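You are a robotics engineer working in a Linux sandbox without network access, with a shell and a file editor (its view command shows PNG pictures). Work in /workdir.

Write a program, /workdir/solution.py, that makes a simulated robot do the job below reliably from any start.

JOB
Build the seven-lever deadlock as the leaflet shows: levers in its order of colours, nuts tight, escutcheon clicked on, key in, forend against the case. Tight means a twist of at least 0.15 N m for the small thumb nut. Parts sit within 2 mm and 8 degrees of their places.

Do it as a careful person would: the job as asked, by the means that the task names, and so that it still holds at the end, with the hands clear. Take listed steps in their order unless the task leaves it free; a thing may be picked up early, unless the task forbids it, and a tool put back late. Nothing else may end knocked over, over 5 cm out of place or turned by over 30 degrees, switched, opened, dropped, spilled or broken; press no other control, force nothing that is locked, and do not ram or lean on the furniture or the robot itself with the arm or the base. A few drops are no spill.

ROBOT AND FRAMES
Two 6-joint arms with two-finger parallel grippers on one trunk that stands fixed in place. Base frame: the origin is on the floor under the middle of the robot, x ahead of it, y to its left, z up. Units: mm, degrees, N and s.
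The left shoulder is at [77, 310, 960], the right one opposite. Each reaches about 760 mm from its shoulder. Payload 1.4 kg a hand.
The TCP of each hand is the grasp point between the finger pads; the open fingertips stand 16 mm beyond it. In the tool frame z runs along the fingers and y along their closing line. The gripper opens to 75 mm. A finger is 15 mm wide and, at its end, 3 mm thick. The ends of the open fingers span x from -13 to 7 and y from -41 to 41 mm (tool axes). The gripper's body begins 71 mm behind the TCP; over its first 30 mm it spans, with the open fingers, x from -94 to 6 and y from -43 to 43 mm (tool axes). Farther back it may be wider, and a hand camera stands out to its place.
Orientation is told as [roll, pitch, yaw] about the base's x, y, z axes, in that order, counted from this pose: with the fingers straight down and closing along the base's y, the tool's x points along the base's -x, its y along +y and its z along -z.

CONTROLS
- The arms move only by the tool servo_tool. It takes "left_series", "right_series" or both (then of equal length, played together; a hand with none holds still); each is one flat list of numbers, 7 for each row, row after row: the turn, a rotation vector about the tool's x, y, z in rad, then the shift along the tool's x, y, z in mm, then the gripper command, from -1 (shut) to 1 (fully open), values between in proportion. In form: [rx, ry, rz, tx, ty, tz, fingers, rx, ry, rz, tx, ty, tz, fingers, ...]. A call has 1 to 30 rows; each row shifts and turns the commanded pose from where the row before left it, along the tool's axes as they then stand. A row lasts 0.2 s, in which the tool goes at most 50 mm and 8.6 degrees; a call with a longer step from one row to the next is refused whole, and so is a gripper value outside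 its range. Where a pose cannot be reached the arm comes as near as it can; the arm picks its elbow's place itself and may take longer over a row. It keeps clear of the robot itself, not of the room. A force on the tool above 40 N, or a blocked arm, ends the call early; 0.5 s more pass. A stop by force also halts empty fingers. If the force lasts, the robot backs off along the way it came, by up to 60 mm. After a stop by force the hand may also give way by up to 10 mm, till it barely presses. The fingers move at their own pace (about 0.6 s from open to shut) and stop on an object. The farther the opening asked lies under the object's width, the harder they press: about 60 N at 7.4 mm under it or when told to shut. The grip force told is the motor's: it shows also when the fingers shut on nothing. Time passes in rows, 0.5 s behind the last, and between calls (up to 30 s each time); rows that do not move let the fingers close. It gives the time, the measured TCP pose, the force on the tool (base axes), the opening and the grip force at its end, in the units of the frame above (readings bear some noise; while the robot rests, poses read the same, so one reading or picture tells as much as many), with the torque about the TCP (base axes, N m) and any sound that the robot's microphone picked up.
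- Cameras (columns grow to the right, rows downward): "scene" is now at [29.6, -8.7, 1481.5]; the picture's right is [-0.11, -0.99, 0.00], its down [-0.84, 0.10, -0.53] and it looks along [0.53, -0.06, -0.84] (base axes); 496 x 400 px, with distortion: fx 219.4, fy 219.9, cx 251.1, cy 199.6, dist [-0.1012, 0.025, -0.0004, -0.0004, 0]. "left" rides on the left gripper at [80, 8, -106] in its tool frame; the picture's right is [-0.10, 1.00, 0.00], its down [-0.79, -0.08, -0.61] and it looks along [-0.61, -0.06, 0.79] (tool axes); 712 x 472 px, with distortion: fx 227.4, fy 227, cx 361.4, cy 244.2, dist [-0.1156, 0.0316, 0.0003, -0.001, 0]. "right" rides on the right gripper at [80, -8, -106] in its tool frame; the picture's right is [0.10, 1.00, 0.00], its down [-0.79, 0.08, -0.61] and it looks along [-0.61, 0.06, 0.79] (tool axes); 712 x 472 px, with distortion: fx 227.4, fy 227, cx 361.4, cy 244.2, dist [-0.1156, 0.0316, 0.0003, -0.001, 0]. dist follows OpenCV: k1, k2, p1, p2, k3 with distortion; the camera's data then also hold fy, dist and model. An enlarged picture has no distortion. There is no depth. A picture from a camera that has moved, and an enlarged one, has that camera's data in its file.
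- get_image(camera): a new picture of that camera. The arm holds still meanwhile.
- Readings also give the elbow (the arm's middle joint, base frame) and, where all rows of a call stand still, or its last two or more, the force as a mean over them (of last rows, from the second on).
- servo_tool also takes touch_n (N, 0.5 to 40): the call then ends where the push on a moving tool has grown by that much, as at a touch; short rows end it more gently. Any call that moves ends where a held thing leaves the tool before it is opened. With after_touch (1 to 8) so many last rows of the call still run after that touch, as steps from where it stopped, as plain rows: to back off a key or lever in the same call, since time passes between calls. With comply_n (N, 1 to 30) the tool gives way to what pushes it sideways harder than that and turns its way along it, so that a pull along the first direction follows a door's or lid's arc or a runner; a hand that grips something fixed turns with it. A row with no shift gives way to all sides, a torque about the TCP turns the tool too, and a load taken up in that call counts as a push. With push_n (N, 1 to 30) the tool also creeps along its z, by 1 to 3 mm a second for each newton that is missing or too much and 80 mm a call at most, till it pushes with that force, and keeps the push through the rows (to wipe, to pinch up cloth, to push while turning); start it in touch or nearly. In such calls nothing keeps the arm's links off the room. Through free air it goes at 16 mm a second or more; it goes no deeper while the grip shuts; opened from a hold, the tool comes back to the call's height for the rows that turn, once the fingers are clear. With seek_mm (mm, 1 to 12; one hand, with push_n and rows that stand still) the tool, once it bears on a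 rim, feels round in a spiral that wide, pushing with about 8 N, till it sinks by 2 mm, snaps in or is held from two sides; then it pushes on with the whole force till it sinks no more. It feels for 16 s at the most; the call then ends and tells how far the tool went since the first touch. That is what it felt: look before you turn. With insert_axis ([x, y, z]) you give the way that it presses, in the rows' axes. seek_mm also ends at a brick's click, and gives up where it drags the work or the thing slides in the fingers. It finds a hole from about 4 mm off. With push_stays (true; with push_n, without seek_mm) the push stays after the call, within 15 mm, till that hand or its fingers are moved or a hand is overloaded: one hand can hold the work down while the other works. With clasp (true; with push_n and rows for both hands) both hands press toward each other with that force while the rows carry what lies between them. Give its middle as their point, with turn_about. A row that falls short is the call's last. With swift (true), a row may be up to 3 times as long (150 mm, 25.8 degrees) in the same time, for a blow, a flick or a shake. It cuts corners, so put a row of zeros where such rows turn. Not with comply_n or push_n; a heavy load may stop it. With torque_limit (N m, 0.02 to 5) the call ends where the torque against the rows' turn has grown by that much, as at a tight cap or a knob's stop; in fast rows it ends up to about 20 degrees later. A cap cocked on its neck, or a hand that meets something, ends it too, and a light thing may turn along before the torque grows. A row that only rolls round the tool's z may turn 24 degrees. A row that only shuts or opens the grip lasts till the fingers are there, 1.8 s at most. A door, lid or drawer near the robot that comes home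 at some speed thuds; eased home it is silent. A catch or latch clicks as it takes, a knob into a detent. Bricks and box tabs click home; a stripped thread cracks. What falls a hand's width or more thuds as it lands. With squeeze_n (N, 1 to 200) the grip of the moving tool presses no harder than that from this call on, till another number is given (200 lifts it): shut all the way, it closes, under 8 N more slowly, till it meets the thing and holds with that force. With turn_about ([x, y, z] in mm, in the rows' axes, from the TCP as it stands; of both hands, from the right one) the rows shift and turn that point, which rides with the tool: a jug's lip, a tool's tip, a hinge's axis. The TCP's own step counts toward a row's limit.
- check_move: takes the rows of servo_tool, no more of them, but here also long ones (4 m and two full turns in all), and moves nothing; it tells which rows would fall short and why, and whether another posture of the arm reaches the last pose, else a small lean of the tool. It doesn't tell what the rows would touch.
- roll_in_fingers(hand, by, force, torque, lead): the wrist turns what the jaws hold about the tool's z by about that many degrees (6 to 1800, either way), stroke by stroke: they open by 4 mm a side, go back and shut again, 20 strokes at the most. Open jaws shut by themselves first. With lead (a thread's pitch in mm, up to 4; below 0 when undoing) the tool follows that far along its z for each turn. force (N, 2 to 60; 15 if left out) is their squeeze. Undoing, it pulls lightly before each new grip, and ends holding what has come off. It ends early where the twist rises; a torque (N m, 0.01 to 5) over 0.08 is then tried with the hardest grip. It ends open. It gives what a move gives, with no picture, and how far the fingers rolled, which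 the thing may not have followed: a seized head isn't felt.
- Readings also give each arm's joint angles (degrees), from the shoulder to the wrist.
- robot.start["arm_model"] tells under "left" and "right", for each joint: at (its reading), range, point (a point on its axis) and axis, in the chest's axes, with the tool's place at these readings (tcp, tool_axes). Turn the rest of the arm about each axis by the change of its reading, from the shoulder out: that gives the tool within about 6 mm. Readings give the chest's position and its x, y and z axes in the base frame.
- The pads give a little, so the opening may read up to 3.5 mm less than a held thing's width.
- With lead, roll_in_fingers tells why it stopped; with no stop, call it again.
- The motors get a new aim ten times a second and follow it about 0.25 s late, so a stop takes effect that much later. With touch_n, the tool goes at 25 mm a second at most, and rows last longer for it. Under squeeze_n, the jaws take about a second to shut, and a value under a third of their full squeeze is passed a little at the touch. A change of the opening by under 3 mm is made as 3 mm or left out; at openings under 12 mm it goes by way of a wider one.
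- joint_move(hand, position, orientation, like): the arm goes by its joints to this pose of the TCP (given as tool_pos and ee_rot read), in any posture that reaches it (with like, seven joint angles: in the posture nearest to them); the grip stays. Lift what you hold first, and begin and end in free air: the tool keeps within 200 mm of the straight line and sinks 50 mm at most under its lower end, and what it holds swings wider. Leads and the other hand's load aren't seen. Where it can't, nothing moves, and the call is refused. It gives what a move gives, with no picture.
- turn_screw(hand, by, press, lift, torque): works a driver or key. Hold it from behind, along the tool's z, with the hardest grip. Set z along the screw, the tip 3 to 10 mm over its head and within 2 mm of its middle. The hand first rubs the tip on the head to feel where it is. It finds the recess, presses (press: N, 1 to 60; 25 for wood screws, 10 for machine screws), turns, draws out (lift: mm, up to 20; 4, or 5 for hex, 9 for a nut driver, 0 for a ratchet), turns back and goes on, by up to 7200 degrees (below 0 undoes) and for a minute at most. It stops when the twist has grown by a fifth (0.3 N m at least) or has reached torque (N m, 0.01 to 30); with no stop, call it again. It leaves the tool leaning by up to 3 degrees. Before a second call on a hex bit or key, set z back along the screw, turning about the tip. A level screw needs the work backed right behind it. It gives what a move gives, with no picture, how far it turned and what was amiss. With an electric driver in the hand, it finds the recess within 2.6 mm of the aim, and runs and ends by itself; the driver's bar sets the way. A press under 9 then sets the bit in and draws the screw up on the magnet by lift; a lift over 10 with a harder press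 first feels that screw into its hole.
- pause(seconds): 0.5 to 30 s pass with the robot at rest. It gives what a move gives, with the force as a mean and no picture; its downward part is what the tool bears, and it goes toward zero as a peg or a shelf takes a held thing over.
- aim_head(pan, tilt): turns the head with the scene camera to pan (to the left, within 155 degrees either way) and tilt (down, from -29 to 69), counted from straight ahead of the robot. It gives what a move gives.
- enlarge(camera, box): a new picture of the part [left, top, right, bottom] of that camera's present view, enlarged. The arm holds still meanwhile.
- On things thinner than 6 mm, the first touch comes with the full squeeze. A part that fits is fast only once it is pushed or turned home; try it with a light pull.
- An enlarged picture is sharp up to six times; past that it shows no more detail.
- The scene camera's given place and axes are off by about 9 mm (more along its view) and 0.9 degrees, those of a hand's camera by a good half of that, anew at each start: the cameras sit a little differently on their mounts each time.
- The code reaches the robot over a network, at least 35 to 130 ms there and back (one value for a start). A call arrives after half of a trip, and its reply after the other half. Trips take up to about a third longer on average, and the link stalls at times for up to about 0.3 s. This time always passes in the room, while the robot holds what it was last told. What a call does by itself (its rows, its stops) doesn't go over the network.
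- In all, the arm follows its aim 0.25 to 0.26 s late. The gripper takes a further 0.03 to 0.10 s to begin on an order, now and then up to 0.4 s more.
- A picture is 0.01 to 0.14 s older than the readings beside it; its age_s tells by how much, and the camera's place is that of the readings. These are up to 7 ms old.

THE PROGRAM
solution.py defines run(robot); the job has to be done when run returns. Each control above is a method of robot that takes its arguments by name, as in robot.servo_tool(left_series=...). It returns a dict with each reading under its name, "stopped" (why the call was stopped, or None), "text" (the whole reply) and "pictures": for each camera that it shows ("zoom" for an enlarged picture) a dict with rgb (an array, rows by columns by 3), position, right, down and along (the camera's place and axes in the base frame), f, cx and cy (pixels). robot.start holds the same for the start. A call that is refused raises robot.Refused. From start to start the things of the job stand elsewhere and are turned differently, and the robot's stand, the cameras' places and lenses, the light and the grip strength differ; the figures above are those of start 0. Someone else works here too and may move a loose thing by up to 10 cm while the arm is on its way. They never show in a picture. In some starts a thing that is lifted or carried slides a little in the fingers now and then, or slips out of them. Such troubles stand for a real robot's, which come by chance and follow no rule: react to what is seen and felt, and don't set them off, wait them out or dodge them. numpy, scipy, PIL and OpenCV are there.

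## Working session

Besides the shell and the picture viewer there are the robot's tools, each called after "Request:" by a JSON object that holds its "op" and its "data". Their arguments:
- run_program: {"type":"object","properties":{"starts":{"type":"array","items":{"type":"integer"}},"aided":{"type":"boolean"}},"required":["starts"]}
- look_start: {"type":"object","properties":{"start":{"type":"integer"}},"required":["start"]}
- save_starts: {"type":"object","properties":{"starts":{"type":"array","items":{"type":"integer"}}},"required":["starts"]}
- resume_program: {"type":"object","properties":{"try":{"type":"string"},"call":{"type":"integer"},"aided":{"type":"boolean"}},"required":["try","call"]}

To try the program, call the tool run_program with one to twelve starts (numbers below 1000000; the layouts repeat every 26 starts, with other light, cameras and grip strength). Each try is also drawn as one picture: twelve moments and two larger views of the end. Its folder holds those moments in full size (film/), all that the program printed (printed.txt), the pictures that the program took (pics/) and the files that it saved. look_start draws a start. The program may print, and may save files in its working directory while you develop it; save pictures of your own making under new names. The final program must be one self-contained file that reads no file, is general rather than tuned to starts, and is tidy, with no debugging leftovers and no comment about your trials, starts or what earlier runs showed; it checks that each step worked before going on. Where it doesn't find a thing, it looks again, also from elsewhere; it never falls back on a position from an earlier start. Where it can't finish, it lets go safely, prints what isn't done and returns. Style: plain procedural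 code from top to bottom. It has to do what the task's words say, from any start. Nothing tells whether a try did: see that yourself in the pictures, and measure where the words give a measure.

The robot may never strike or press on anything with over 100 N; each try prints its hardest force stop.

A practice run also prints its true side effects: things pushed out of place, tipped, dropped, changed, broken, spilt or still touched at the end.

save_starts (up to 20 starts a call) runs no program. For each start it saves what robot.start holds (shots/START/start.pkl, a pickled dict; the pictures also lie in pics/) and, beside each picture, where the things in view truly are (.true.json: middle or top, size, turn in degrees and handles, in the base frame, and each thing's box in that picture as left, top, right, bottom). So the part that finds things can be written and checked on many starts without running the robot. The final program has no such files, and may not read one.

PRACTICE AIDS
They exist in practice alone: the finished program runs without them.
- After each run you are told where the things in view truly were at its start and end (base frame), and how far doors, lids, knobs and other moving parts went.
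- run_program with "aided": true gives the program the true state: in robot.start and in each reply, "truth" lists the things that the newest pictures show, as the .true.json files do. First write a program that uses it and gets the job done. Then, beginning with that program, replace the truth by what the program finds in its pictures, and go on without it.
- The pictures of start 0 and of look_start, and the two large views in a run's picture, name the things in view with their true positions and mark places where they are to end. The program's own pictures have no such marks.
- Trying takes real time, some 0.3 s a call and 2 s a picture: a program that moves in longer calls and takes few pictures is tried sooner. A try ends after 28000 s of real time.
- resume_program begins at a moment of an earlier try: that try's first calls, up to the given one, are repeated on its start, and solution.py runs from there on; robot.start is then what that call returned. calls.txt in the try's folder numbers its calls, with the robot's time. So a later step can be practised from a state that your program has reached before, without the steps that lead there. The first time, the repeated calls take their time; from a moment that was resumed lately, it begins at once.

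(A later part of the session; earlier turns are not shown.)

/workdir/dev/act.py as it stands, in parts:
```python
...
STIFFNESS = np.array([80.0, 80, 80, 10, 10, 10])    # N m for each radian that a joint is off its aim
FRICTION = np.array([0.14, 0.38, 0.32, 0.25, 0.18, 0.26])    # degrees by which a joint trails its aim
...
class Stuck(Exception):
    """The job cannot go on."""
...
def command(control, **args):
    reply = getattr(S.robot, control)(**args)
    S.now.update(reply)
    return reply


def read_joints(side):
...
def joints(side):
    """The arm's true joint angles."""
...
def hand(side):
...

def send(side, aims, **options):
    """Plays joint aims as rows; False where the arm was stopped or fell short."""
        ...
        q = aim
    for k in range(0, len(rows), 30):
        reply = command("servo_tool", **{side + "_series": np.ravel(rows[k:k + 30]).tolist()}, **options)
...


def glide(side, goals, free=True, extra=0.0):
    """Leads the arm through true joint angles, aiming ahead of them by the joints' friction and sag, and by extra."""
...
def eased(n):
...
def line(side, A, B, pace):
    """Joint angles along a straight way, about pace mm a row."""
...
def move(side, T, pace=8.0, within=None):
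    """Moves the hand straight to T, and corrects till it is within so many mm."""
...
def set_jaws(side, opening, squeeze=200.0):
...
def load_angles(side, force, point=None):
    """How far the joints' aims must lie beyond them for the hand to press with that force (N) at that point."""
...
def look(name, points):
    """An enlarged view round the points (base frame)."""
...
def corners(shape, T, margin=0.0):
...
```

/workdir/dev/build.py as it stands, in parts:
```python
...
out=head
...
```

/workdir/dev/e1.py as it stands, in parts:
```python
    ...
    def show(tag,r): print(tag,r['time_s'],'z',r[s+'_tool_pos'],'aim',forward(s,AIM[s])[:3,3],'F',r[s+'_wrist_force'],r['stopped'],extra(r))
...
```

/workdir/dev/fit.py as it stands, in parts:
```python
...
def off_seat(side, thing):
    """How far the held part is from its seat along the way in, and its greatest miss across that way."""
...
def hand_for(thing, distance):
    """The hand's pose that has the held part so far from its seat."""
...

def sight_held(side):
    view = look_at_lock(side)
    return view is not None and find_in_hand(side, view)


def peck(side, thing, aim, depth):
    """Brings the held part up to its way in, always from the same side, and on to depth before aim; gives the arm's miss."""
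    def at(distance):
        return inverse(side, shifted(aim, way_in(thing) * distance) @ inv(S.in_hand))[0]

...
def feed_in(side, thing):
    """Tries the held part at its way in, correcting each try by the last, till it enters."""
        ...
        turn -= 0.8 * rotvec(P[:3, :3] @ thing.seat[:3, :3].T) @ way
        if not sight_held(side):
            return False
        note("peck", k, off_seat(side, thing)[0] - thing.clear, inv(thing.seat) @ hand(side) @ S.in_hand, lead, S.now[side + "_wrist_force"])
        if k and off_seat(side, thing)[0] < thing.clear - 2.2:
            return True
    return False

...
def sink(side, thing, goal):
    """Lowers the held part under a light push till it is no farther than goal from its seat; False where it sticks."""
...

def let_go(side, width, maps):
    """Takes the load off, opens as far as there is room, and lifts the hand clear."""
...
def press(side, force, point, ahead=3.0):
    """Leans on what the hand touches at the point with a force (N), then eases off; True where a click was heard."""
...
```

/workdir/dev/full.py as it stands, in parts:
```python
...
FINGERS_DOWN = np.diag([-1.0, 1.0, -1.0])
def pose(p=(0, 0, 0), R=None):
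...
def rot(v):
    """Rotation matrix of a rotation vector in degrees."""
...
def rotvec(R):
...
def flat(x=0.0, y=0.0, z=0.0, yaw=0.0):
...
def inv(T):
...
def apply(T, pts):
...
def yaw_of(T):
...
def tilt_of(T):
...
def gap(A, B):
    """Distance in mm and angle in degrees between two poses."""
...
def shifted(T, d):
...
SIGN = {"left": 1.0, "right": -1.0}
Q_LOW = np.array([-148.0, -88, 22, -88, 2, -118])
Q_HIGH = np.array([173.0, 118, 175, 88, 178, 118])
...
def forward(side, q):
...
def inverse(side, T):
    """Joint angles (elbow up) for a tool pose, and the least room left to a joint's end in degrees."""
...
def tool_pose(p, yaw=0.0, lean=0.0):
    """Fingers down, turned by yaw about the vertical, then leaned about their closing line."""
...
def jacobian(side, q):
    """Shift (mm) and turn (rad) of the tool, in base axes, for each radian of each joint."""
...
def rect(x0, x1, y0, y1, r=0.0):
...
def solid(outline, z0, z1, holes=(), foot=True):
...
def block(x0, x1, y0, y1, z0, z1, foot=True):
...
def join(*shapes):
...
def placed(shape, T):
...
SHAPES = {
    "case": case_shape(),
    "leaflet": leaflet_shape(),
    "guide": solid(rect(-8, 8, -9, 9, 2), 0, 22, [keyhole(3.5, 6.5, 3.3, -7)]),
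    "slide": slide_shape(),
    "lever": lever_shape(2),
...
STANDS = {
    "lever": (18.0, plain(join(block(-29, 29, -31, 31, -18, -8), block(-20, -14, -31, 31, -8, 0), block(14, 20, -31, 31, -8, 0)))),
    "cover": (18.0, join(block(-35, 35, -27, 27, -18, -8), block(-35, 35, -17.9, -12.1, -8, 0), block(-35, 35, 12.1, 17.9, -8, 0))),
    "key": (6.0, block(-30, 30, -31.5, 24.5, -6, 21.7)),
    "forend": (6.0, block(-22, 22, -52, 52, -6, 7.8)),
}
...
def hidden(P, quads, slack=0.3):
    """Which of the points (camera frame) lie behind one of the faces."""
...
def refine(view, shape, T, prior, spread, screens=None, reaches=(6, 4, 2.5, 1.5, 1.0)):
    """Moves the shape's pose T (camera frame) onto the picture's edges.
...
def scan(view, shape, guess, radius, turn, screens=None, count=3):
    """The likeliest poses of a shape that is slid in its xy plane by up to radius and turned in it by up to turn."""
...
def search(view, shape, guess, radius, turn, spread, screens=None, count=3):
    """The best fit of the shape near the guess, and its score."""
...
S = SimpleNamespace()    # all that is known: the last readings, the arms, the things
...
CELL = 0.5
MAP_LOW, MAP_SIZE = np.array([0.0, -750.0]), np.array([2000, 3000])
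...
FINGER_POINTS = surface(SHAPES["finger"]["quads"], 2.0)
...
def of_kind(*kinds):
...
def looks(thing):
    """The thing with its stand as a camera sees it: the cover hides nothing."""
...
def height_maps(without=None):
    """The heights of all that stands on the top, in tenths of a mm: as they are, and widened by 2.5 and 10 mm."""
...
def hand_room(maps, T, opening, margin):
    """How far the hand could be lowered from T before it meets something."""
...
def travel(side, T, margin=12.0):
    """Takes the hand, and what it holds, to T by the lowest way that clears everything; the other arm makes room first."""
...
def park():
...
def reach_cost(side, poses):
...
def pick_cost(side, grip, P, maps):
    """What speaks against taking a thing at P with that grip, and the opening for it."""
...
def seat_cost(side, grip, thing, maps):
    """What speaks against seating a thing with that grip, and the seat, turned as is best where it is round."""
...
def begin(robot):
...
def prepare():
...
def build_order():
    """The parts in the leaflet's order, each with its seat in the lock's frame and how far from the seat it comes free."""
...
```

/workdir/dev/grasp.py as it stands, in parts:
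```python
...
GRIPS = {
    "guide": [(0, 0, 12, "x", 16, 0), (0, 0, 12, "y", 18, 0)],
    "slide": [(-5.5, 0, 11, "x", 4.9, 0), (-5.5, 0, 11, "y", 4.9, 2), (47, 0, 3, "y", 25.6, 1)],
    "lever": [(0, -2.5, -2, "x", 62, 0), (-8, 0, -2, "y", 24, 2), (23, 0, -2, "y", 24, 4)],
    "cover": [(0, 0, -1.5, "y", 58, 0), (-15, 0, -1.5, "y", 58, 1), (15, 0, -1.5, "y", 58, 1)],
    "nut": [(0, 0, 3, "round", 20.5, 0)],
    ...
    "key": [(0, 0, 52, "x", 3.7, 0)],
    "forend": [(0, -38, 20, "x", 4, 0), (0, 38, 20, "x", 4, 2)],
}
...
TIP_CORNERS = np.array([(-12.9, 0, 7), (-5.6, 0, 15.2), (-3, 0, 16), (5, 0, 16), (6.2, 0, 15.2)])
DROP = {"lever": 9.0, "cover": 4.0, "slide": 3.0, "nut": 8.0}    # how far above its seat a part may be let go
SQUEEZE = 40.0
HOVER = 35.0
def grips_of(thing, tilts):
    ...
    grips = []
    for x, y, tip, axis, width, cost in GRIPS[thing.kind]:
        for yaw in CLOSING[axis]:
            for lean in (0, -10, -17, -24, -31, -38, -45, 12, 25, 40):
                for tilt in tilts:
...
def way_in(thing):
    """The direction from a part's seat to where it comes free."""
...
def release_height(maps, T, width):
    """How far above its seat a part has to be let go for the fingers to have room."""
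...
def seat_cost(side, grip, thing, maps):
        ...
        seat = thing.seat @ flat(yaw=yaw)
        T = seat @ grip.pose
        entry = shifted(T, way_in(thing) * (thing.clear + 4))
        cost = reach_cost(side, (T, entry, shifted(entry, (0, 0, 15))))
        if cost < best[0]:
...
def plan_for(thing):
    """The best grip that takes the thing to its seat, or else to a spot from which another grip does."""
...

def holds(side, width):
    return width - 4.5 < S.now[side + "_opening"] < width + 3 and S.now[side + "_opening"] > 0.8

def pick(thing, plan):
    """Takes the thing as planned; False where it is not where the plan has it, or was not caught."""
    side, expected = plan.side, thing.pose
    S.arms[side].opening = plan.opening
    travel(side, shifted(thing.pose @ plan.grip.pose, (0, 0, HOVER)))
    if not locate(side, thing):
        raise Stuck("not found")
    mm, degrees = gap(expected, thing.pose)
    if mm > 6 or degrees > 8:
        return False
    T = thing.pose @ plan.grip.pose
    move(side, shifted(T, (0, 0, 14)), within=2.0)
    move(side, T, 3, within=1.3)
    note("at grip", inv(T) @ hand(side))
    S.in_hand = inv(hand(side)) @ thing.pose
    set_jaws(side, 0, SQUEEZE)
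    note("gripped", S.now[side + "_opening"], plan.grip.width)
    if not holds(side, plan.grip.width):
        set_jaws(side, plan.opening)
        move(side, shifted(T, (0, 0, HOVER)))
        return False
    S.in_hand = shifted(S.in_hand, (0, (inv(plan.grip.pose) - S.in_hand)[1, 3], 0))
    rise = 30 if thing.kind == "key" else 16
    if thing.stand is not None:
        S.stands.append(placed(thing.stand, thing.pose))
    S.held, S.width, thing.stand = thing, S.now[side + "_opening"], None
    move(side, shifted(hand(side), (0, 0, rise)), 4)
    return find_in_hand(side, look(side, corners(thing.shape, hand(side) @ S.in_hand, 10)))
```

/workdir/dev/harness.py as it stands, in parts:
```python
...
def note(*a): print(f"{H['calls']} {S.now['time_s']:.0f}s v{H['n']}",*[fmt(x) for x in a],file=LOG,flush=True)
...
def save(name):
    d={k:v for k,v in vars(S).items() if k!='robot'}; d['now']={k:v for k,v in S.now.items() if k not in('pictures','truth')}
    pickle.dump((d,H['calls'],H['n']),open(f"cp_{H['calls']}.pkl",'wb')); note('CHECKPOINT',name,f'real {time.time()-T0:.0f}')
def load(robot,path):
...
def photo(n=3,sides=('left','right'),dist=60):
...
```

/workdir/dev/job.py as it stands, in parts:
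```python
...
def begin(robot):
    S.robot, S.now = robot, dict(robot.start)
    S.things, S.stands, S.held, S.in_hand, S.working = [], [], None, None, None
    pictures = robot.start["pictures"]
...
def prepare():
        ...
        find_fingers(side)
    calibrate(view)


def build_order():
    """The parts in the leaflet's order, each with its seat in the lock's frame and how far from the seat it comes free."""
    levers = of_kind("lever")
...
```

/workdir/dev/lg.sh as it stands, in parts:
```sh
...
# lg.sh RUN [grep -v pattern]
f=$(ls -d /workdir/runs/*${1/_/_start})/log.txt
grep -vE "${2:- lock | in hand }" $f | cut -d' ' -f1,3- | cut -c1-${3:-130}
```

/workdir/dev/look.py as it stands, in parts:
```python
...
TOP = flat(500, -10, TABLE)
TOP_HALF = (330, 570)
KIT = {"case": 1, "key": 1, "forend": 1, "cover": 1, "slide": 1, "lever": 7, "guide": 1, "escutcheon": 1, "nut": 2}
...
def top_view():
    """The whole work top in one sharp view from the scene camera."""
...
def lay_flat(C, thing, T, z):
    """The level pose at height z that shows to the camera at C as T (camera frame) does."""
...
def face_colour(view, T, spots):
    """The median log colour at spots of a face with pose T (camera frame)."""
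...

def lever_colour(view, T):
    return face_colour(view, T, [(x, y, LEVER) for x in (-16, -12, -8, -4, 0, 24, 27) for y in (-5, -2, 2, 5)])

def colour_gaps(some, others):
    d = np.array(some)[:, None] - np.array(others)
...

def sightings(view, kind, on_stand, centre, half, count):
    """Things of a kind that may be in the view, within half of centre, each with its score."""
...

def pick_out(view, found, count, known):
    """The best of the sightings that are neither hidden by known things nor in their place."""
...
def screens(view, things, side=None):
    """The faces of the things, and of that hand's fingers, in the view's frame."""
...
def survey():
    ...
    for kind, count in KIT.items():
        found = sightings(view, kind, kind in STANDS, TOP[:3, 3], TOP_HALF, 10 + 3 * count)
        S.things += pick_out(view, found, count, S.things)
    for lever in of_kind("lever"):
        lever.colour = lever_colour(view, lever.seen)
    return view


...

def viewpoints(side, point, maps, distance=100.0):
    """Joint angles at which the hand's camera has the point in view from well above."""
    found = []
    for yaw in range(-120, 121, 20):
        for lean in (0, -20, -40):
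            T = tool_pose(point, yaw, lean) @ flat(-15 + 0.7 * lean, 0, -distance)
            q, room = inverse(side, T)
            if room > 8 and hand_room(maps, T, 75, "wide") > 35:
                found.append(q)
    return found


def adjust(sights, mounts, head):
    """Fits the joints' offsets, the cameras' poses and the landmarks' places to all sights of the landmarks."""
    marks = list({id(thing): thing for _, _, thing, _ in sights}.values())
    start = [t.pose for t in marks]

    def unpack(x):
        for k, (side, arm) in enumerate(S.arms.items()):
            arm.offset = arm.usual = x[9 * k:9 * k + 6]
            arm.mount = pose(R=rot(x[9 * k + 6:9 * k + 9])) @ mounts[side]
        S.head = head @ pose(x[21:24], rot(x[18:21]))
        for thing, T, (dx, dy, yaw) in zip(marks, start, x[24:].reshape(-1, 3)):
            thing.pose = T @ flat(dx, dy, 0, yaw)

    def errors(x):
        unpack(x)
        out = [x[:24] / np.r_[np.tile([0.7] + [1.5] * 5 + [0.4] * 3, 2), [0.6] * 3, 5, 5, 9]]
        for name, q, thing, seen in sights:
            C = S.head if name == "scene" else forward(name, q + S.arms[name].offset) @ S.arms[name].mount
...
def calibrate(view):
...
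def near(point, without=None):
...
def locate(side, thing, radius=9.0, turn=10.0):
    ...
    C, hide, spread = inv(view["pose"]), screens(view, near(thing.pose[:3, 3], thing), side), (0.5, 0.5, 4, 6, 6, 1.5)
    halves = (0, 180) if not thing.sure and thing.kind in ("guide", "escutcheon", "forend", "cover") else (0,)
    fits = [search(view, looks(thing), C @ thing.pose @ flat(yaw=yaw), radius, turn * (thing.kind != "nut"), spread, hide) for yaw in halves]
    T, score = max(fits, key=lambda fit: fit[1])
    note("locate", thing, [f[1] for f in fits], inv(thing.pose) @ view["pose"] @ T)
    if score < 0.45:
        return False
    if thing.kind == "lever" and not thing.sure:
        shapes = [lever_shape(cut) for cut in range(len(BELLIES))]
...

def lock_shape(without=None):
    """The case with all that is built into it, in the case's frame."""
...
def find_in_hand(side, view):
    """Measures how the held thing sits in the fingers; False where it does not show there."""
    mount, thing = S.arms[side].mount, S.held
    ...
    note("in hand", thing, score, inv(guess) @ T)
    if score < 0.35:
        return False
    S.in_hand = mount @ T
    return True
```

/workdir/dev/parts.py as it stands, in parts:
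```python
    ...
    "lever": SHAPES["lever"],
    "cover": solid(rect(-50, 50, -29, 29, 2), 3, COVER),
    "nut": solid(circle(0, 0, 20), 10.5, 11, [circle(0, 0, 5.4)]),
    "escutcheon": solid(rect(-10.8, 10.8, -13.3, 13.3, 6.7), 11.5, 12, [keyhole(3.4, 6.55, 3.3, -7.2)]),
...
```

```bash
cd /workdir/dev; cat > p2.py <<'E'
import pickle,sys,time,numpy as np,full as F
from full import S,SimpleNamespace as NS
np.set_printoptions(precision=1,suppress=True,linewidth=200)
L=pickle.load(open('layouts.pkl','rb'))
NM={'deadlock slide':'slide','key guide':'guide','keyhole escutcheon':'escutcheon','deadlock lever':'lever','small thumb nut':'nut','deadlock cover':'cover','deadlock key':'key','deadlock forend':'forend'}
def setup(n):
    cx,cy=L[n]['case']
    S.things=[NS(kind='case',shape=F.SHAPES['case'],stand=None,built=True,pose=F.flat(cx,cy,740,-90))]; S.stands=[]; S.held=None; S.working=None
    for t in L[n]['things']:
        k=NM.get(t['name'])
        if k: S.things.append(NS(kind=k,shape=F.SHAPES[k],stand=F.STANDS[k][1] if k in F.STANDS else None,built=False,pose=F.flat(*t['centre'][:2],t['foot_top_z'][0],t['yaw']),colour=np.zeros(3)))
    S.colours=np.zeros((7,3)); return F.build_order()
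def done(t):
    if t.stand is not None: S.stands.append(F.placed(t.stand,t.pose))
    t.pose=t.seat; t.stand=None; t.built=True
if __name__=='__main__':
  for n in range(20):
    O=setup(n)
    for t in O[:-1]: done(t)
    t=O[-1]; maps=(F.height_maps(),F.height_maps(t)); out=[]
    for side in F.SIGN:
      for yaw in (90,-90):
        a=b=c=''
        for lean in range(-80,81,10):
            G=F.pose(R=F.rot((0,0,yaw))@F.FINGERS_DOWN@F.rot((0,lean,0)))@F.flat(-.4,0,-10); G=F.shifted(G,(0,-40,18-F.apply(G,F.TIP_CORNERS)[:,2].min()))
            g=NS(pose=G,width=4); p=F.pick_cost(side,g,t.pose,maps)[0]<np.inf; s=F.seat_cost(side,g,t,maps[1])[0]<np.inf
            rp=F.reach_cost(side,[t.pose@G])<np.inf; rs=F.reach_cost(side,[t.seat@G])<np.inf
            a+='P' if p else '-' if rp else '.'; b+='S' if s else '-' if rs else '.'
        if yaw==90: out.append(a+' '+b)
    print(f'{n:2}',*out,t.pose[:2,3],L[n]['case'][0].round(),sep='  ')
E
python3 p2.py
```

```text
 0  ................. ---SS-...........  ---PP............ ---SS----........  [ 721. -309.]  525.0
 1  ................. -----------......  ..-PPPPPPP....... ----------.......  [ 498. -259.]  393.0
 2  ................. -----------......  .--PPPPPPP....... -----------......  [ 527. -318.]  389.0
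 3  ................. ----S----........  .--PPPPPPP....... .---S------......  [ 511. -364.]  399.0
 4  ................. ---SS----........  .--PPPPPP........ ---SS-----.......  [ 547. -292.]  435.0
 5  ................. .--SS-----.......  ---PPP........... ---SS----........  [ 668. -199.]  439.0
 6  ................. ---SS-...........  ---PPPP.......... .--SS----........  [ 639. -383.]  530.0
 7  ................. ----------.......  ----PPPP......... .----------......  [ 600. -300.]  381.0
 8  ................. ---SS----........  ---PPP........... ---SS----........  [ 671. -296.]  474.0
 9  ................. ---SS--..........  .--PPPPPPP....... ---SS----........  [ 528. -374.]  483.0
10  ................. ---SS--..........  ---PPPP.......... ---SS---.........  [ 637. -283.]  536.0
11  ................. --------.........  ..-PPPPPPP-...... .-----------.....  [ 459. -403.]  386.0
12  ................. ---SS---.........  ----P-........... ---SS----........  [ 684. -161.]  489.0
13  ................. ---SS---.........  ---PP............ ---SS----........  [ 698. -250.]  494.0
14  ................. ---SS-...........  .--PPPPP......... .--SS-----.......  [ 574. -421.]  490.0
15  ................. ---SS---.........  ---PP............ ---SS----........  [ 704. -266.]  482.0
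16  ................. ---SS--..........  .--PPPPPP-....... .--SS-----.......  [ 537. -357.]  480.0
17  ................. ---SS-...........  ---PPPP.......... .--SS-----.......  [ 615. -417.]  474.0
18  ................. ---S.............  ---PPP........... .--SS----........  [ 668. -434.]  541.0
19  ................. ---SS--..........  ---PP............ ---SS----........  [ 723. -335.]  508.0
```

```bash
cd /workdir/dev; cat > p3.py <<'E'
from p2 import *
for n,kind,xy,side,(x,y,tip,w) in ((11,'lever',(190,99),'left',(-8,0,-2,24)),(11,'lever',(208,272),'left',(-8,0,-2,24)),(3,'lever',(200,62),'left',(-8,0,-2,24)),(2,'nut',(197,-199),'right',(0,0,3,20.5)),(16,'guide',(778,-267),'right',(0,0,12,16))):
    O=setup(n); t=min(F.of_kind(kind),key=lambda t:np.hypot(*(t.pose[:2,3]-xy))); maps=(F.height_maps(),F.height_maps(t)); print(n,kind,xy,F.yaw_of(t.pose).round())
    for yaw in (0,90,180,-90):
      row=[]
      for tilt in (-20,0,20):
        a=''
        for lean in range(-80,81,10):
            G=F.pose(R=F.rot((0,0,yaw))@F.FINGERS_DOWN@F.rot((tilt,0,0))@F.rot((0,lean,0)))@F.flat(-.4,0,-10); G=F.shifted(G,(x,y,tip-F.apply(G,F.TIP_CORNERS)[:,2].min()))
            g=NS(pose=G,width=w if kind!='lever' or yaw%180==0 else 62); p=F.pick_cost(side,g,t.pose,maps)[0]<np.inf
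            rp=F.reach_cost(side,[t.pose@G,F.shifted(t.pose@G,(0,0,35))])<np.inf
            a+='P' if p else '-' if rp else '.'
        row.append(a)
      print(f'{yaw:4}',*row)
E
python3 p3.py; python3 - <<'E'
import pickle
d=pickle.load(open('/workdir/shots/11/start.pkl','rb'))
for j in d['arm_model']['left']['joints'] if 'joints' in d['arm_model']['left'] else []: print(j['range'],end=' ')
E
```

```text
11 lever (190, 99) 171.0
   0 ..............--- ..........------- .........--------
  90 .....---------... --------------... -------------....
 180 -------------.... --------------... .....---------...
 -90 ..........------- ...........------ ..............---
11 lever (208, 272) 175.0
   0 ...............-- ...............-- ...............--
  90 .........-------- .....------------ ....PPPPP--------
 180 ......--------... ......---------.. ......--------...
 -90 .....PPPPPPP----- ......----------- ..........-------
3 lever (200, 62) 158.0
   0 ................. ................. .................
  90 --------------... -------------.... ----PP------.....
 180 .-----------..... .------------.... ....---------....
 -90 ........---P----- .........-------- ..........-------
2 nut (197, -199) 19.0
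   0 .......--------.. ......---------.. .....---------...
  90 ...-------------. ....------------- .........-------.
 180 ..............--- ...............-- ...............--
 -90 ...........------ .......---------- ......-----------
16 guide (778, -267) 141.0
   0 ................. ................. .................
  90 ................. ................. .................
 180 --............... ................. .................
 -90 ................. ................. .................
```

View /workdir/shots/11/pics/000_scene.png

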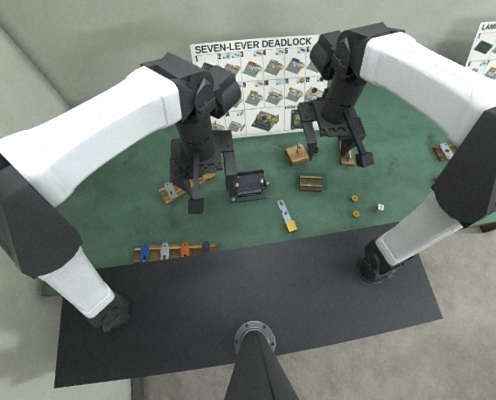

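```bash
cd /workdir/dev; python3 - <<'E'
def sub(f,a,b,n=1):
    s=open(f).read(); assert a in s,(f,a[:60]); open(f,'w').write(s.replace(a,b,n))
def between(f,a,b,new):
    s=open(f).read(); i=s.index(a); j=s.index(b,i) if b else len(s); open(f,'w').write(s[:i]+new+s[j:])

# ---- act
between('act.py','def send(','    for k in range(0, len(rows), 30):','''def steps(side, a, b):
    """Poses from the joint angles a to b, none farther from the last than a row can go."""
    mm, degrees = gap(forward(side, a), forward(side, b))
    if mm < 45 and degrees < 8 and abs(b - a).max() < 12:
        return [forward(side, b)]
    return steps(side, a, (a + b) / 2) + steps(side, (a + b) / 2, b)


def send(side, aims, **options):
    """Plays joint aims as rows; False where the arm was stopped or fell short."""
    arm = S.arms[side]
    rows, q, C = [], arm.aim, forward(side, arm.aim)
    for aim in np.clip(aims, Q_LOW, Q_HIGH):
        for T in steps(side, q, aim):
            D, C = inv(C) @ T, T
            rows.append([*np.radians(rotvec(D[:3, :3])), *D[:3, 3], arm.opening / 37.5 - 1])
        q = aim
''')
sub('act.py','''    S.now.update(reply)
''','''    S.now.update(reply)
    S.clicks += "click" in reply["text"]
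''')
sub('job.py',"S.things, S.stands, S.held, S.in_hand, S.working = [], [], None, None, None","S.things, S.stands, S.held, S.in_hand, S.working, S.clicks = [], [], None, None, None, 0")

# ---- parts
sub('parts.py','''    "cover": solid(rect(-50, 50, -29, 29, 2), 3, COVER),
''','''    "cover": STANDS["cover"][1],
''')

# ---- grasp
sub('grasp.py','''    "forend": [(0, -38, 20, "x", 4, 0), (0, 38, 20, "x", 4, 2)],''','''    "forend": [(0, y, 24, "x", 4, abs(y) / 20) for y in (-36, -20, 0, 20)],''')
sub('grasp.py','''SQUEEZE = 40.0''','''SHORT = {"forend": 7.0}    # how far short of its seat a part is let go, to be pushed home
SQUEEZE = 40.0''')
sub('grasp.py','''    for x, y, tip, axis, width, cost in GRIPS[thing.kind]:
''','''    for x, y, tip, axis, width, cost in GRIPS[thing.kind]:
        tip = max(tip, TABLE + 0.4 - thing.pose[2, 3])
''')
sub('grasp.py','''        T = seat @ grip.pose
        entry = shifted(T, way_in(thing) * (thing.clear + 4))
''','''        T, entry = (shifted(seat @ grip.pose, way_in(thing) * d) for d in (SHORT.get(thing.kind, 0), thing.clear + 4))
''')
between('grasp.py','def holds(',None,'''def pick(thing, plan):
    """Takes the thing as planned; False where it is not where the plan has it, or was not caught."""
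    side, expected = plan.side, thing.pose
    S.arms[side].opening = plan.opening
    travel(side, shifted(thing.pose @ plan.grip.pose, (0, 0, HOVER)))
    if not locate(side, thing):
        find_again(thing)
        return False
    mm, degrees = gap(expected, thing.pose)
    if mm > 6 or degrees > 8:
        return False
    T = thing.pose @ plan.grip.pose
    move(side, shifted(T, (0, 0, 14)), within=2.0)
    move(side, T, 3, within=1.3)
    if apply(T, TIP_CORNERS)[:, 2].min() < TABLE + 1:
        glide(side, line(side, T, shifted(T, (0, 0, -5)), 2), free=False)
        place_hand(side, shifted(hand(side), (0, 0, TABLE - apply(hand(side), TIP_CORNERS)[:, 2].min())))
    note("at grip", inv(T) @ hand(side))
    S.in_hand = inv(hand(side)) @ thing.pose
    width = set_jaws(side, 0, SQUEEZE)
    note("gripped", width, plan.grip.width)
    if not max(plan.grip.width - 4, 0.8) < width < plan.grip.width + 3:
        set_jaws(side, plan.opening)
        move(side, shifted(T, (0, 0, HOVER)))
        return False
    S.in_hand = shifted(S.in_hand, (0, (inv(plan.grip.pose) - S.in_hand)[1, 3], 0))
    if thing.stand is not None:
        S.stands.append(placed(thing.stand, thing.pose))
    S.held, S.width, thing.stand = thing, width, None
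    move(side, shifted(hand(side), (0, 0, 30 if thing.kind == "key" else 16)), 4)
    find_in_hand(side, look(side, corners(thing.shape, hand(side) @ S.in_hand, 10)))
    return True


def let_go(side, maps):
    """Takes the load off, opens as far as there is room, and lifts the hand clear."""
    T, width = hand(side), S.width + 0.6
    glide(side, [joints(side)] * 2, free=False)
    S.held.pose, S.held = T @ S.in_hand, None
    room = hand_room(maps, T, width + 3, "tight")
    set_jaws(side, width + max(s for s in (3, 5, 8, 12) if s == 3 or hand_room(maps, T, width + s + 1.5, "tight") >= min(room, 0)))
    move(side, shifted(T, (0, 0, 30)), 4)


def set_down(side, spot):
    """Puts the held thing on the bare top."""
    thing, T = S.held, spot @ inv(S.in_hand)
    travel(side, shifted(T, (0, 0, 15)))
    glide(side, line(side, hand(side), shifted(T, (0, 0, -3)), 2), free=False)
    let_go(side, height_maps())
    thing.pose = flat(*thing.pose[:2, 3], TABLE, yaw_of(thing.pose))
''')

# ---- look
between('look.py','def sightings(','def pick_out(','''def sightings(view, kind, height, on_stand, centre, half, count):
    """Things of a kind that may be in the view at that height, within half of centre, each with its score."""
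    C = inv(view["pose"])
    yaw, turn = (0, 0) if kind == "nut" else (-90, 30) if kind == "case" else (-90, 90) if on_stand and kind != "lever" else (0, 180)
    mark = placed(MARKS[kind] if on_stand or kind not in STANDS else SHAPES[kind], flat(yaw=yaw))
    found = []
    for guess in scan(view, mark, C @ flat(*centre[:2], height), half, turn, count=count):
        thing = SimpleNamespace(kind=kind, shape=SHAPES[kind], stand=STANDS[kind][1] if on_stand else None, built=kind == "case", sure=False)
        shape = thing.stand if on_stand and kind == "cover" else looks(thing)
        thing.seen, thing.score = search(view, shape, guess @ flat(yaw=yaw), 4, 0, (0.7, 0.7, 3, 5, 5, 6), apply(C, ROBOT["quads"]), 1)
        thing.pose = lay_flat(view["pose"], thing, thing.seen, height)
        found.append(thing)
    return found


def first_places(view, kind, centre, half, count):
    """Sightings of things that lie as they were laid out."""
    return sightings(view, kind, TABLE + STANDS.get(kind, (0,))[0], kind in STANDS, centre, half, count)


''')
sub('look.py','found = sightings(view, kind, kind in STANDS, TOP[:3, 3], TOP_HALF, 10 + 3 * count)','found = first_places(view, kind, TOP[:3, 3], TOP_HALF, 10 + 3 * count)')
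sub('look.py','''    for lever in of_kind("lever"):
        lever.colour = lever_colour(view, lever.seen)
    return view
''','''    return view
''')
between('look.py','def lever_colour(','def colour_gaps(','''def lever_colour(view, lever):
    """A lever's colour in a view of the scene camera, from the part of it that the robot does not hide."""
    spots = np.array([(x, y, LEVER) for x in (-18, -15, -12, -8, -4, 0, 24, 27) for y in (-5, -2, 2, 5)])
    C = inv(view["pose"])
    shown = ~hidden(apply(C, apply(lever.pose, spots) - (6, 0, 0)), apply(C, ROBOT["quads"]))
    return face_colour(view, C @ lever.pose, spots[shown] if shown.any() else spots[:4])


''')
between('look.py','def viewpoints(','def adjust(','''def viewpoints(side, point, maps, distance=100.0):
    """Joint angles at which the hand's camera has the point in view from well above."""
    found = []
    for yaw in range(-120, 121, 20):
        for lean in (0, -20, -40):
            T = tool_pose(point, yaw, lean) @ flat(-15 + 0.7 * lean, 0, -distance)
            q, room = inverse(side, T)
            if room > 8 and hand_room(maps, T, 75, "wide") > 35:
                found.append(q)
    return found


def look_round(point, radius):
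    """A hand camera's view of the top within radius of the point, or None where no hand can have one."""
    maps = height_maps()
    for distance in (1.2 * radius, 1.2 * radius + 60, 1.2 * radius + 120):
        aim = np.array([np.clip(point[0], 250, 700), point[1], TABLE + 20])
        options = [(side, q) for side in SIGN for q in viewpoints(side, aim, maps, distance)]
        if options:
            cameras = [(forward(side, q) @ S.arms[side].mount)[:3, 3] for side, q in options]
            costs = [np.linalg.norm(C[:2] - (max(point[0], 230), point[1])) + 60 * (side != S.working) for C, (side, _) in zip(cameras, options)]
            side, q = options[int(np.argmin(costs))]
            S.arms[side].opening = 75.0
            travel(side, forward(side, q), 25)
            return look(side, corners(block(-radius, radius, -radius, radius, 0, 30), flat(*point[:2], TABLE)))
    return None


''')
sub('look.py','''    halves = (0, 180) if not thing.sure and thing.kind in ("guide", "escutcheon", "forend", "cover") else (0,)
    fits = [search(view, looks(thing), C @ thing.pose @ flat(yaw=yaw), radius, turn * (thing.kind != "nut"), spread, hide) for yaw in halves]
    T, score = max(fits, key=lambda fit: fit[1])
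''','''    halves = (0, 180) if not thing.sure and thing.kind in ("guide", "escutcheon", "forend", "cover", "key") else (0,)
    fits = [search(view, looks(thing), C @ thing.pose @ flat(yaw=yaw), radius, turn * (thing.kind != "nut"), spread, hide) for yaw in halves]
    T, score = fits[int(fits[-1][1] > fits[0][1] + 0.1 * (thing.stand is not None))]
''')
sub('look.py','''    if score < 0.45:
        return False
    if thing.kind == "lever"''','''    if score < (0.35 if thing.kind == "cover" else 0.45):
        return False
    if thing.kind == "lever"''')
sub('look.py','''def lock_shape(''','''def search_views(last):
    """Views in which to look for a lost thing, each with the middle and half size of what it shows."""
    if last is not None:
        yield look_round(last, 60), last, 60
        park()
        yield top_view(), TOP[:3, 3], TOP_HALF
    spots = [np.array([x, y, TABLE]) for x in (230, 400, 570, 720) for y in range(-425, 426, 170)]
    for spot in spots if last is None else sorted(spots, key=lambda spot: np.linalg.norm(spot - last)):
        yield look_round(spot, 110), spot, 100


def find_missing():
    """Looks with the hands for the parts that the scene camera does not show."""
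    views = search_views(None)
    while missing := [kind for kind, count in KIT.items() if len(of_kind(kind)) < count]:
        view, centre, half = next(views, (None, None, None))
        if centre is None:
            raise Stuck(f"the {missing[0]} is nowhere to be seen")
        for kind in missing if view else ():
            S.things += pick_out(view, first_places(view, kind, centre, half, 10), KIT[kind] - len(of_kind(kind)), S.things)


def find_again(thing):
    """Looks for a thing that is not where it was: round that place, on the whole top, then everywhere from close by."""
    others, last = [t for t in S.things if t is not thing], thing.pose[:3, 3]
    for view, centre, half in search_views(last):
        if view:
            found = [s for height in {TABLE, *ground(thing, last)} for s in sightings(view, thing.kind, height, False, centre, half, 12)]
            found += first_places(view, thing.kind, centre, half, 12) if thing.stand is not None else []
            for sighting in pick_out(view, found, 1, others):
                note("found again", thing, sighting.score, sighting.pose, inv(thing.pose) @ sighting.pose)
                thing.pose, thing.stand, thing.sure = sighting.pose, sighting.stand, False
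                return
    raise Stuck(f"the {thing.kind} is nowhere to be seen")


def ground(thing, point):
    """The heights at which a thing that fell at the point may lie."""
    i, j = ((point[:2] - MAP_LOW) / CELL).astype(int)
    top = height_maps(thing)["tight"]
    return [TABLE + round(top[j - r:j + r, i - r:i + r].max() / 10) for r in (8, 40)]


def lock_shape(''')
sub('look.py','''    if score < 0.35:
        return False
    S.in_hand = mount @ T
    return True''','''    if score > 0.35:
        S.in_hand = mount @ T''')
sub('look.py','''    """Measures how the held thing sits in the fingers; False where it does not show there."""''','''    """Measures how the held thing sits in the fingers, where it shows well enough."""''')

# ---- fit
between('fit.py','def sight_held(','def peck(','''def sight_held(side):
    """Measures where the hand and its part truly are."""
    view = look_at_lock(side)
    if view:
        find_in_hand(side, view)


''')
sub('fit.py','''        if not sight_held(side):
            return False
        note("peck", k, off_seat(side, thing)[0] - thing.clear, inv(thing.seat) @ hand(side) @ S.in_hand, lead, S.now[side + "_wrist_force"])
        if k and off_seat(side, thing)[0] < thing.clear - 2.2:
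            return True
''','''        sight_held(side)
        distance, miss = off_seat(side, thing)
        note("peck", k, distance - thing.clear, inv(thing.seat) @ hand(side) @ S.in_hand)
        if k and (distance < thing.clear - 2.2 or thing.kind == "escutcheon" and miss < 0.7):
            return True
''')
between('fit.py','def let_go(',None,'''def press(side, force, point):
    """Leans on what the hand touches at the point with a force (N), then eases off."""
    start, load = hand(side), load_angles(side, force, point)
    goal = inverse(side, shifted(start, 3 * force / np.linalg.norm(force)))[0]
    if glide(side, [goal] * 20, False, np.outer(np.r_[np.linspace(0, 1, 17), 1, 1, 1], load)):
        note("press", force, S.now[side + "_wrist_force"], (hand(side) - start)[:3, 3], S.clicks)
        glide(side, [goal] * 8, False, np.outer(1 - eased(8), load))


def click_on(side, thing):
    """Presses the held part home, harder each time, till it clicks."""
    clicks = S.clicks
    for force in (14, 21, 29):
        press(side, -force * way_in(thing), (hand(side) @ S.in_hand)[:3, 3])
        sight_held(side)
        note("pressed", force, S.clicks, off_seat(side, thing))
        if S.clicks > clicks:
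            return True
    return False


def poke(point, way, gone, force):
    """Pushes with the shut fingertips at the point, along way, over a distance and then with a force."""
    maps, options = height_maps(), []
    for side in SIGN:
        for yaw in range(0, 360, 15):
            for lean in (0, -15, -30, -45, 15, 30):
                T = tool_pose((0, 0, 0), yaw, lean)
                tips = apply(T, np.concatenate([FINGER_POINTS, FINGER_POINTS * (1, -1, 1)]))
                tips = tips[tips[:, 2] < tips[:, 2].min() + 14]
                first = tips[tips @ way > (tips @ way).max() - 0.3].mean(0)
                T = shifted(T, point - first - 6 * way)
                cost = reach_cost(side, (T, shifted(T, (0, 0, 25)), shifted(T, way * (gone + 6))))
                if cost < np.inf and first[2] < tips[:, 2].min() + 5 and hand_room(maps, T, 0, "tight") > 1:
                    options.append((cost + 0.03 * abs(lean) + 3 * abs(T[:3, 1] @ way) + 2 * (side != S.working), side, T))
    if not options:
        raise Stuck("no fingertip reaches the place to push")
    _, side, T = min(options, key=lambda option: option[0])
    note("poke", side, T)
    S.arms[side].opening = 0.0
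    travel(side, shifted(T, (0, 0, 25)))
    look_at_lock(side)
    move(side, T, 4, within=1.5)
    glide(side, line(side, T, shifted(T, way * (gone + 6)), 1.5), free=False)
    press(side, force * way, point)
    note("poked", (hand(side) - T)[:3, 3])
    move(side, T, 3)
    move(side, shifted(T, (0, 0, 30)), 5)
    return side


def measure_seated(side, thing):
    """Looks at a part in the lock; gives its pose in its seat's frame, or None where it does not show there."""
    set_jaws(side, 75)
    view = look_at_lock(side)
    if view is None:
        return None
    guess, hide = inv(view["pose"]) @ thing.seat, screens(view, near(thing.seat[:3, 3], thing), side)
    starts = [guess @ pose(inv(thing.seat)[:3, :3] @ way_in(thing) * d) for d in np.arange(0, thing.clear + 3, 2.5)]
    fits = [refine(view, looks(thing), T, T, (2, 2, 2, 1, 1, 1.5), hide, (4, 2.5, 1.5, 1)) for T in starts]
    T, score = max(fits, key=lambda fit: fit[1])
    note("seated", thing, score, fits[0][1], inv(guess) @ T)
    return inv(guess) @ T if score > 0.3 else None


def put_in(side, thing, width):
    """Takes the held part to its seat and lets it go there."""
    maps = height_maps()
    travel(side, shifted(hand_for(thing, thing.clear + 4), (0, 0, 6)))
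    for _ in range(4):
        sight_held(side)
        if feed_in(side, thing):
            goal = SHORT.get(thing.kind) or release_height(maps, hand_for(thing, 0), width)
            if click_on(side, thing) if thing.kind == "escutcheon" else sink(side, thing, goal):
                note("before release", goal, off_seat(side, thing))
                return let_go(side, maps)
        move(side, shifted(hand(side), way_in(thing) * (thing.clear + 3 - off_seat(side, thing)[0])), 3)
    raise Stuck(f"the {thing.kind} does not go in")


def install(thing):
    """Fetches a part and puts it in, by way of the bare top where it has to be taken anew."""
    for _ in range(10):
        plan = plan_for(thing)
        if plan is None:
            raise Stuck(f"no hand can take the {thing.kind} to its place")
        side = plan.side
        note("plan", thing, side, plan.grip.pose, plan.here, plan.there, plan.opening, plan.spot)
        try:
            if not pick(thing, plan):
                continue
            if plan.spot is not None:
                set_down(side, plan.spot)
                continue
            thing.seat = plan.seat
            put_in(side, thing, plan.grip.width)
        except Slipped:
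            thing.pose, S.held = hand(side) @ S.in_hand, None
            note("SLIPPED", thing, thing.pose)
            find_again(thing)
            continue
        if thing.kind == "forend":
            side = poke(apply(thing.pose, (2, 0, 28)), -way_in(thing), SHORT["forend"], 6)
        measure_seated(side, thing)
        if thing.kind != "nut":
            thing.pose = thing.seat
        thing.built = True
        return
    raise Stuck(f"the {thing.kind} cannot be taken")


# ---------------------------------------------------------------- the nuts


def stroke_for(nut):
    """The arm, and the poses of its longest clockwise stroke round a nut at its seat."""
    maps, best = height_maps(nut), (0, None, None)
    for side in SIGN:
        for lean in (0, -15, -25, -35, -45, 15, 30):
            G = pose(R=FINGERS_DOWN @ rot((0, lean, 0))) @ flat(-0.4, 0, -10)
            G = shifted(G, (0, 0, 3 - apply(G, TIP_CORNERS)[:, 2].min()))
            run = []
            for yaw in np.arange(180, -181, -7.5):
                T = flat(*nut.seat[:3, 3], yaw) @ G
                free = reach_cost(side, (T, shifted(T, (0, 0, 20)))) < 2.5 and hand_room(maps, T, 36, "near") > 1
                run = run[-24:] + [T] if free else []
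                worth = len(run) - 0.08 * abs(lean) + 3 * (side == S.working) * (len(run) > 10)
                if len(run) > 3 and worth > best[0]:
                    best = (worth, side, run)
    if best[1] is None:
        raise Stuck("no hand can turn the nut")
    return best[1:]


def twist_on(side):
    """The clockwise twist about the vertical (N m) that the wrist exerts."""
    arm = S.arms[side]
    torque = STIFFNESS * np.radians(arm.aim - arm.bias - arm.way * FRICTION - read_joints(side))
    return -np.linalg.solve(jacobian(side, joints(side))[3:, 3:].T, torque[3:])[2]


def nut_height(side, nut):
    """Measures how far a nut on its stud stands above its seat."""
    view = look_at_lock(side)
    if view:
        guess = inv(view["pose"]) @ flat(*nut.seat[:2, 3], nut.pose[2, 3])
        T, _ = refine(view, nut.shape, guess, guess, (0.3, 0.3, 0.01, 0.5, 0.5, 3), screens(view, [], side))
        nut.pose = flat(*nut.seat[:2, 3], (view["pose"] @ T)[2, 3])
    return nut.pose[2, 3] - nut.seat[2, 3]


def run_down(side, nut, stroke):
    """Turns a nut down with a grip so light that it slips when the nut seats; False where the nut does not get there."""
    heights, count = [], int(np.ceil(40 / len(stroke)))
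    for _ in range(25):
        heights.append(nut_height(side, nut))
        note("height", heights[-1], S.now.get("truth") and [t["yaw"] for t in S.now["truth"] if "nut" in t["name"] and t["centre"][2] > 780])
        if len(heights) > 1 and heights[-2] - heights[-1] < 0.2 and heights[-1] < 1.5:
            return True
        if len(heights) > 4 and heights[-5] - heights[-1] < 0.4:
            return False
        for _ in range(count):
            poses = [shifted(T, (0, 0, max(heights[-1] - 0.5, 0))) for T in stroke]
            move(side, poses[0], 3, within=1.5)
            set_jaws(side, 0, 12)
            glide(side, [inverse(side, shifted(T, (0, 0, -2)))[0] for T in poses], free=False)
            set_jaws(side, 36)
            glide(side, [inverse(side, T)[0] for T in poses[::-1]])
    return False


def nip_up(side, nut, stroke):
    """Twists a seated nut with the hardest grip till it bears well over the twist asked for."""
    centre = pose(nut.seat[:3, 3])
    for _ in range(8):
        move(side, stroke[0], 3, within=1.0)
        set_jaws(side, 0)
        start, turned, twist = hand(side), 0.0, 0.0
        while turned < 20 and twist < 0.3:
            turned += np.clip((0.38 - twist) / 0.175, 0.7, 2.0)
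            glide(side, [inverse(side, centre @ flat(yaw=-turned) @ inv(centre) @ start)[0]] * 3, free=False)
            twist = twist_on(side)
            note("nip", turned, yaw_of(hand(side) @ inv(start)), twist, S.now[side + "_moment"][2], S.now[side + "_opening"])
        gripped = S.now[side + "_opening"] > 17
        glide(side, [joints(side)] * 2, free=False)
        set_jaws(side, 36)
        if twist >= 0.3 and gripped:
            return True
    return False


def tighten(nut):
    side, stroke = stroke_for(nut)
    note("stroke", side, len(stroke), stroke[0])
    S.arms[side].opening = 36.0
    travel(side, shifted(stroke[0], (0, 0, 22)))
    tight = run_down(side, nut, stroke) and nip_up(side, nut, stroke)
    move(side, shifted(hand(side), (0, 0, 25)), 5)
    if not tight:
        raise Stuck("a nut does not come tight")
''')
sub('job.py','''    calibrate(view)
''','''    calibrate(view)
    find_missing()
    for lever in of_kind("lever"):
        lever.colour = lever_colour({**view, "pose": S.head}, lever)
''')
E
python3 build.py; cat > p4.py <<'E'
from p2 import *
for n in map(int,sys.argv[1:]):
    O=setup(n); o=[]
    for t in O:
        if t.kind in('forend','escutcheon','key'):
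            p=F.plan_for(t); o.append(t.kind[:3]+(':NONE' if p is None else f":{p.side[0]}{p.here:.0f}+{p.there:.0f} y{p.grip.pose[1,3]:.0f} t{F.tilt_of(p.grip.pose@F.pose(R=F.FINGERS_DOWN)):.0f}"))
        if t.kind=='nut':
            s,r=F.stroke_for(t); o.append(f"{s[0]}{(len(r)-1)*7.5:.0f}/{F.tilt_of(r[0]@F.pose(R=F.FINGERS_DOWN)):.0f}")
        done(t)
    print(n,*o,sep=' | ')
E
(python3 p4.py 0 1 2 3 4 5 6 7 8 9 > /tmp/a.txt &  python3 p4.py 10 11 12 13 14 15 16 17 18 19 > /tmp/b.txt; wait); cat /tmp/a.txt /tmp/b.txt
```

```text
1690 lines
0 | l150/35 | r180/15 | esc:r2+0 y-0 t24 | key:r7+0 y-6 t38 | for:r7+0 y-42 t38
1 | l180/0 | l180/0 | esc:r0+0 y-1 t10 | key:r1+0 y-3 t17 | for:r0+1 y0 t0
2 | l180/0 | l180/0 | esc:r2+0 y-0 t10 | key:r0+0 y-1 t10 | for:r0+1 y0 t0
3 | l180/0 | r180/0 | esc:r0+0 y0 t0 | key:r0+0 y-1 t10 | for:r0+1 y0 t0
4 | l180/0 | r180/0 | esc:r0+0 y-1 t10 | key:r1+0 y-3 t17 | for:r0+1 y-1 t10
5 | l180/0 | l180/0 | esc:r1+0 y-4 t24 | key:r2+0 y-5 t31 | for:r3+1 y-25 t31
6 | r142/35 | r180/15 | esc:r1+0 y-3 t17 | key:r5+0 y-6 t38 | for:r2+1 y-24 t24
7 | l180/0 | l180/0 | esc:r1+0 y0 t0 | key:r0+0 y0 t0 | for:r1+1 y-3 t17
8 | l180/0 | l180/15 | esc:r1+0 y-3 t17 | key:r2+0 y-4 t24 | for:r3+1 y-25 t31
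9 | l180/15 | r180/15 | esc:r1+inf y4 t24 | key:r1+0 y-4 t24 | for:r0+1 y-1 t10
10 | l158/25 | r150/45 | esc:r1+0 y-4 t24 | key:r2+0 y-5 t31 | for:r2+0 y-39 t17
11 | l180/0 | r180/0 | esc:r0+0 y0 t0 | key:r0+0 y0 t0 | for:r0+1 y0 t0
12 | l180/0 | l180/15 | esc:r2+0 y-0 t24 | key:r1+0 y-4 t24 | for:r6+1 y-26 t38
13 | l180/15 | l180/15 | esc:r2+0 y-0 t24 | key:r8+0 y-7 t45 | for:r9+1 y-27 t45
14 | r180/15 | r180/0 | esc:r7+inf y2 t14 | key:r0+0 y-1 t10 | for:r1+1 y-3 t17
15 | l180/0 | l180/15 | esc:r2+3 y-0 t17 | key:r1+0 y-4 t24 | for:r9+0 y-42 t38
16 | l180/15 | r180/15 | esc:r0+0 y-1 t10 | key:r2+0 y-5 t31 | for:r0+1 y-1 t10
17 | r180/15 | r180/0 | esc:r0+0 y-1 t10 | key:r1+0 y-3 t17 | for:r3+0 y-40 t24
18 | r150/35 | r180/15 | esc:r5+0 y-6 t38 | key:r2+0 y-5 t31 | for:r3+1 y-25 t31
19 | l180/15 | r180/15 | esc:r2+0 y-0 t24 | key:r5+0 y-6 t38 | for:r10+0 y-43 t45
```

```bash
cd /workdir; cat > solution.py <<'E'
import sys; sys.path.insert(0,'/workdir/dev')
from harness import *
@guard
def run(robot):
    F.begin(robot); F.prepare(); S.order=O=F.build_order(); save('ready')
    for t in O:
        try:
            F.install(t); save(t.kind)
            if t.kind=='nut': F.tighten(t); save('tight')
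        except F.Stuck as e:
            note('STUCK',e)
            if S.held or t.kind not in('nut','escutcheon','key'): break
    if not S.held: photo(2,('right',)); F.park()
E
cat > dev/sm.py <<'E'
import sys,glob,re
# sm.py RUN [starts]: one line a part
for r in sorted(glob.glob(f'/workdir/runs/{int(sys.argv[1]):03d}_start*')):
    if len(sys.argv)>2 and r.split('start')[-1] not in sys.argv[2:]: continue
    print('==',r.split('/')[-1],end=''); cur=None; cnt={}
    def fl():
        global cnt
        if cnt: print(' '+' '.join(f'{k}{v}' for k,v in cnt.items()),end=''); cnt={}
    for l in open(r+'/log.txt'):
        w=l.split()
        if len(w)<4 or not w[0].isdigit():
            if 'Error' in l or 'Stuck' in l or 'Refused' in l or 'full.py' in l: fl(); print('\n   '+l.strip()[-110:],end='')
            continue
        k=w[3]; rest=' '.join(w[4:])
        if k=='plan': fl(); print(f"\n{w[0]:>3} {w[2]} {w[4][:3]} {w[5][0]}{'' if w[-1]=='None' else ' STAGE'}",end='')
        elif k=='locate': s=re.findall(r'\(([^)]*)\)',rest)[0]; print(' L'+s.replace('0.','.').replace(' ','/'),end='')
        elif k in('peck','sink','height','nip'): cnt[k[0]]=cnt.get(k[0],0)+1
        elif k=='seated': fl(); print(' ='+' '.join(w[5:]).replace('0.','.'),end='')
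        elif k in('lock','in','at','gripped','CHECKPOINT','before','press','poke','poked'): pass
        else: fl(); print(f" <{w[0]} {k} {rest[:90]}>",end='')
    fl(); print()
E
```

```text
(no output)
```

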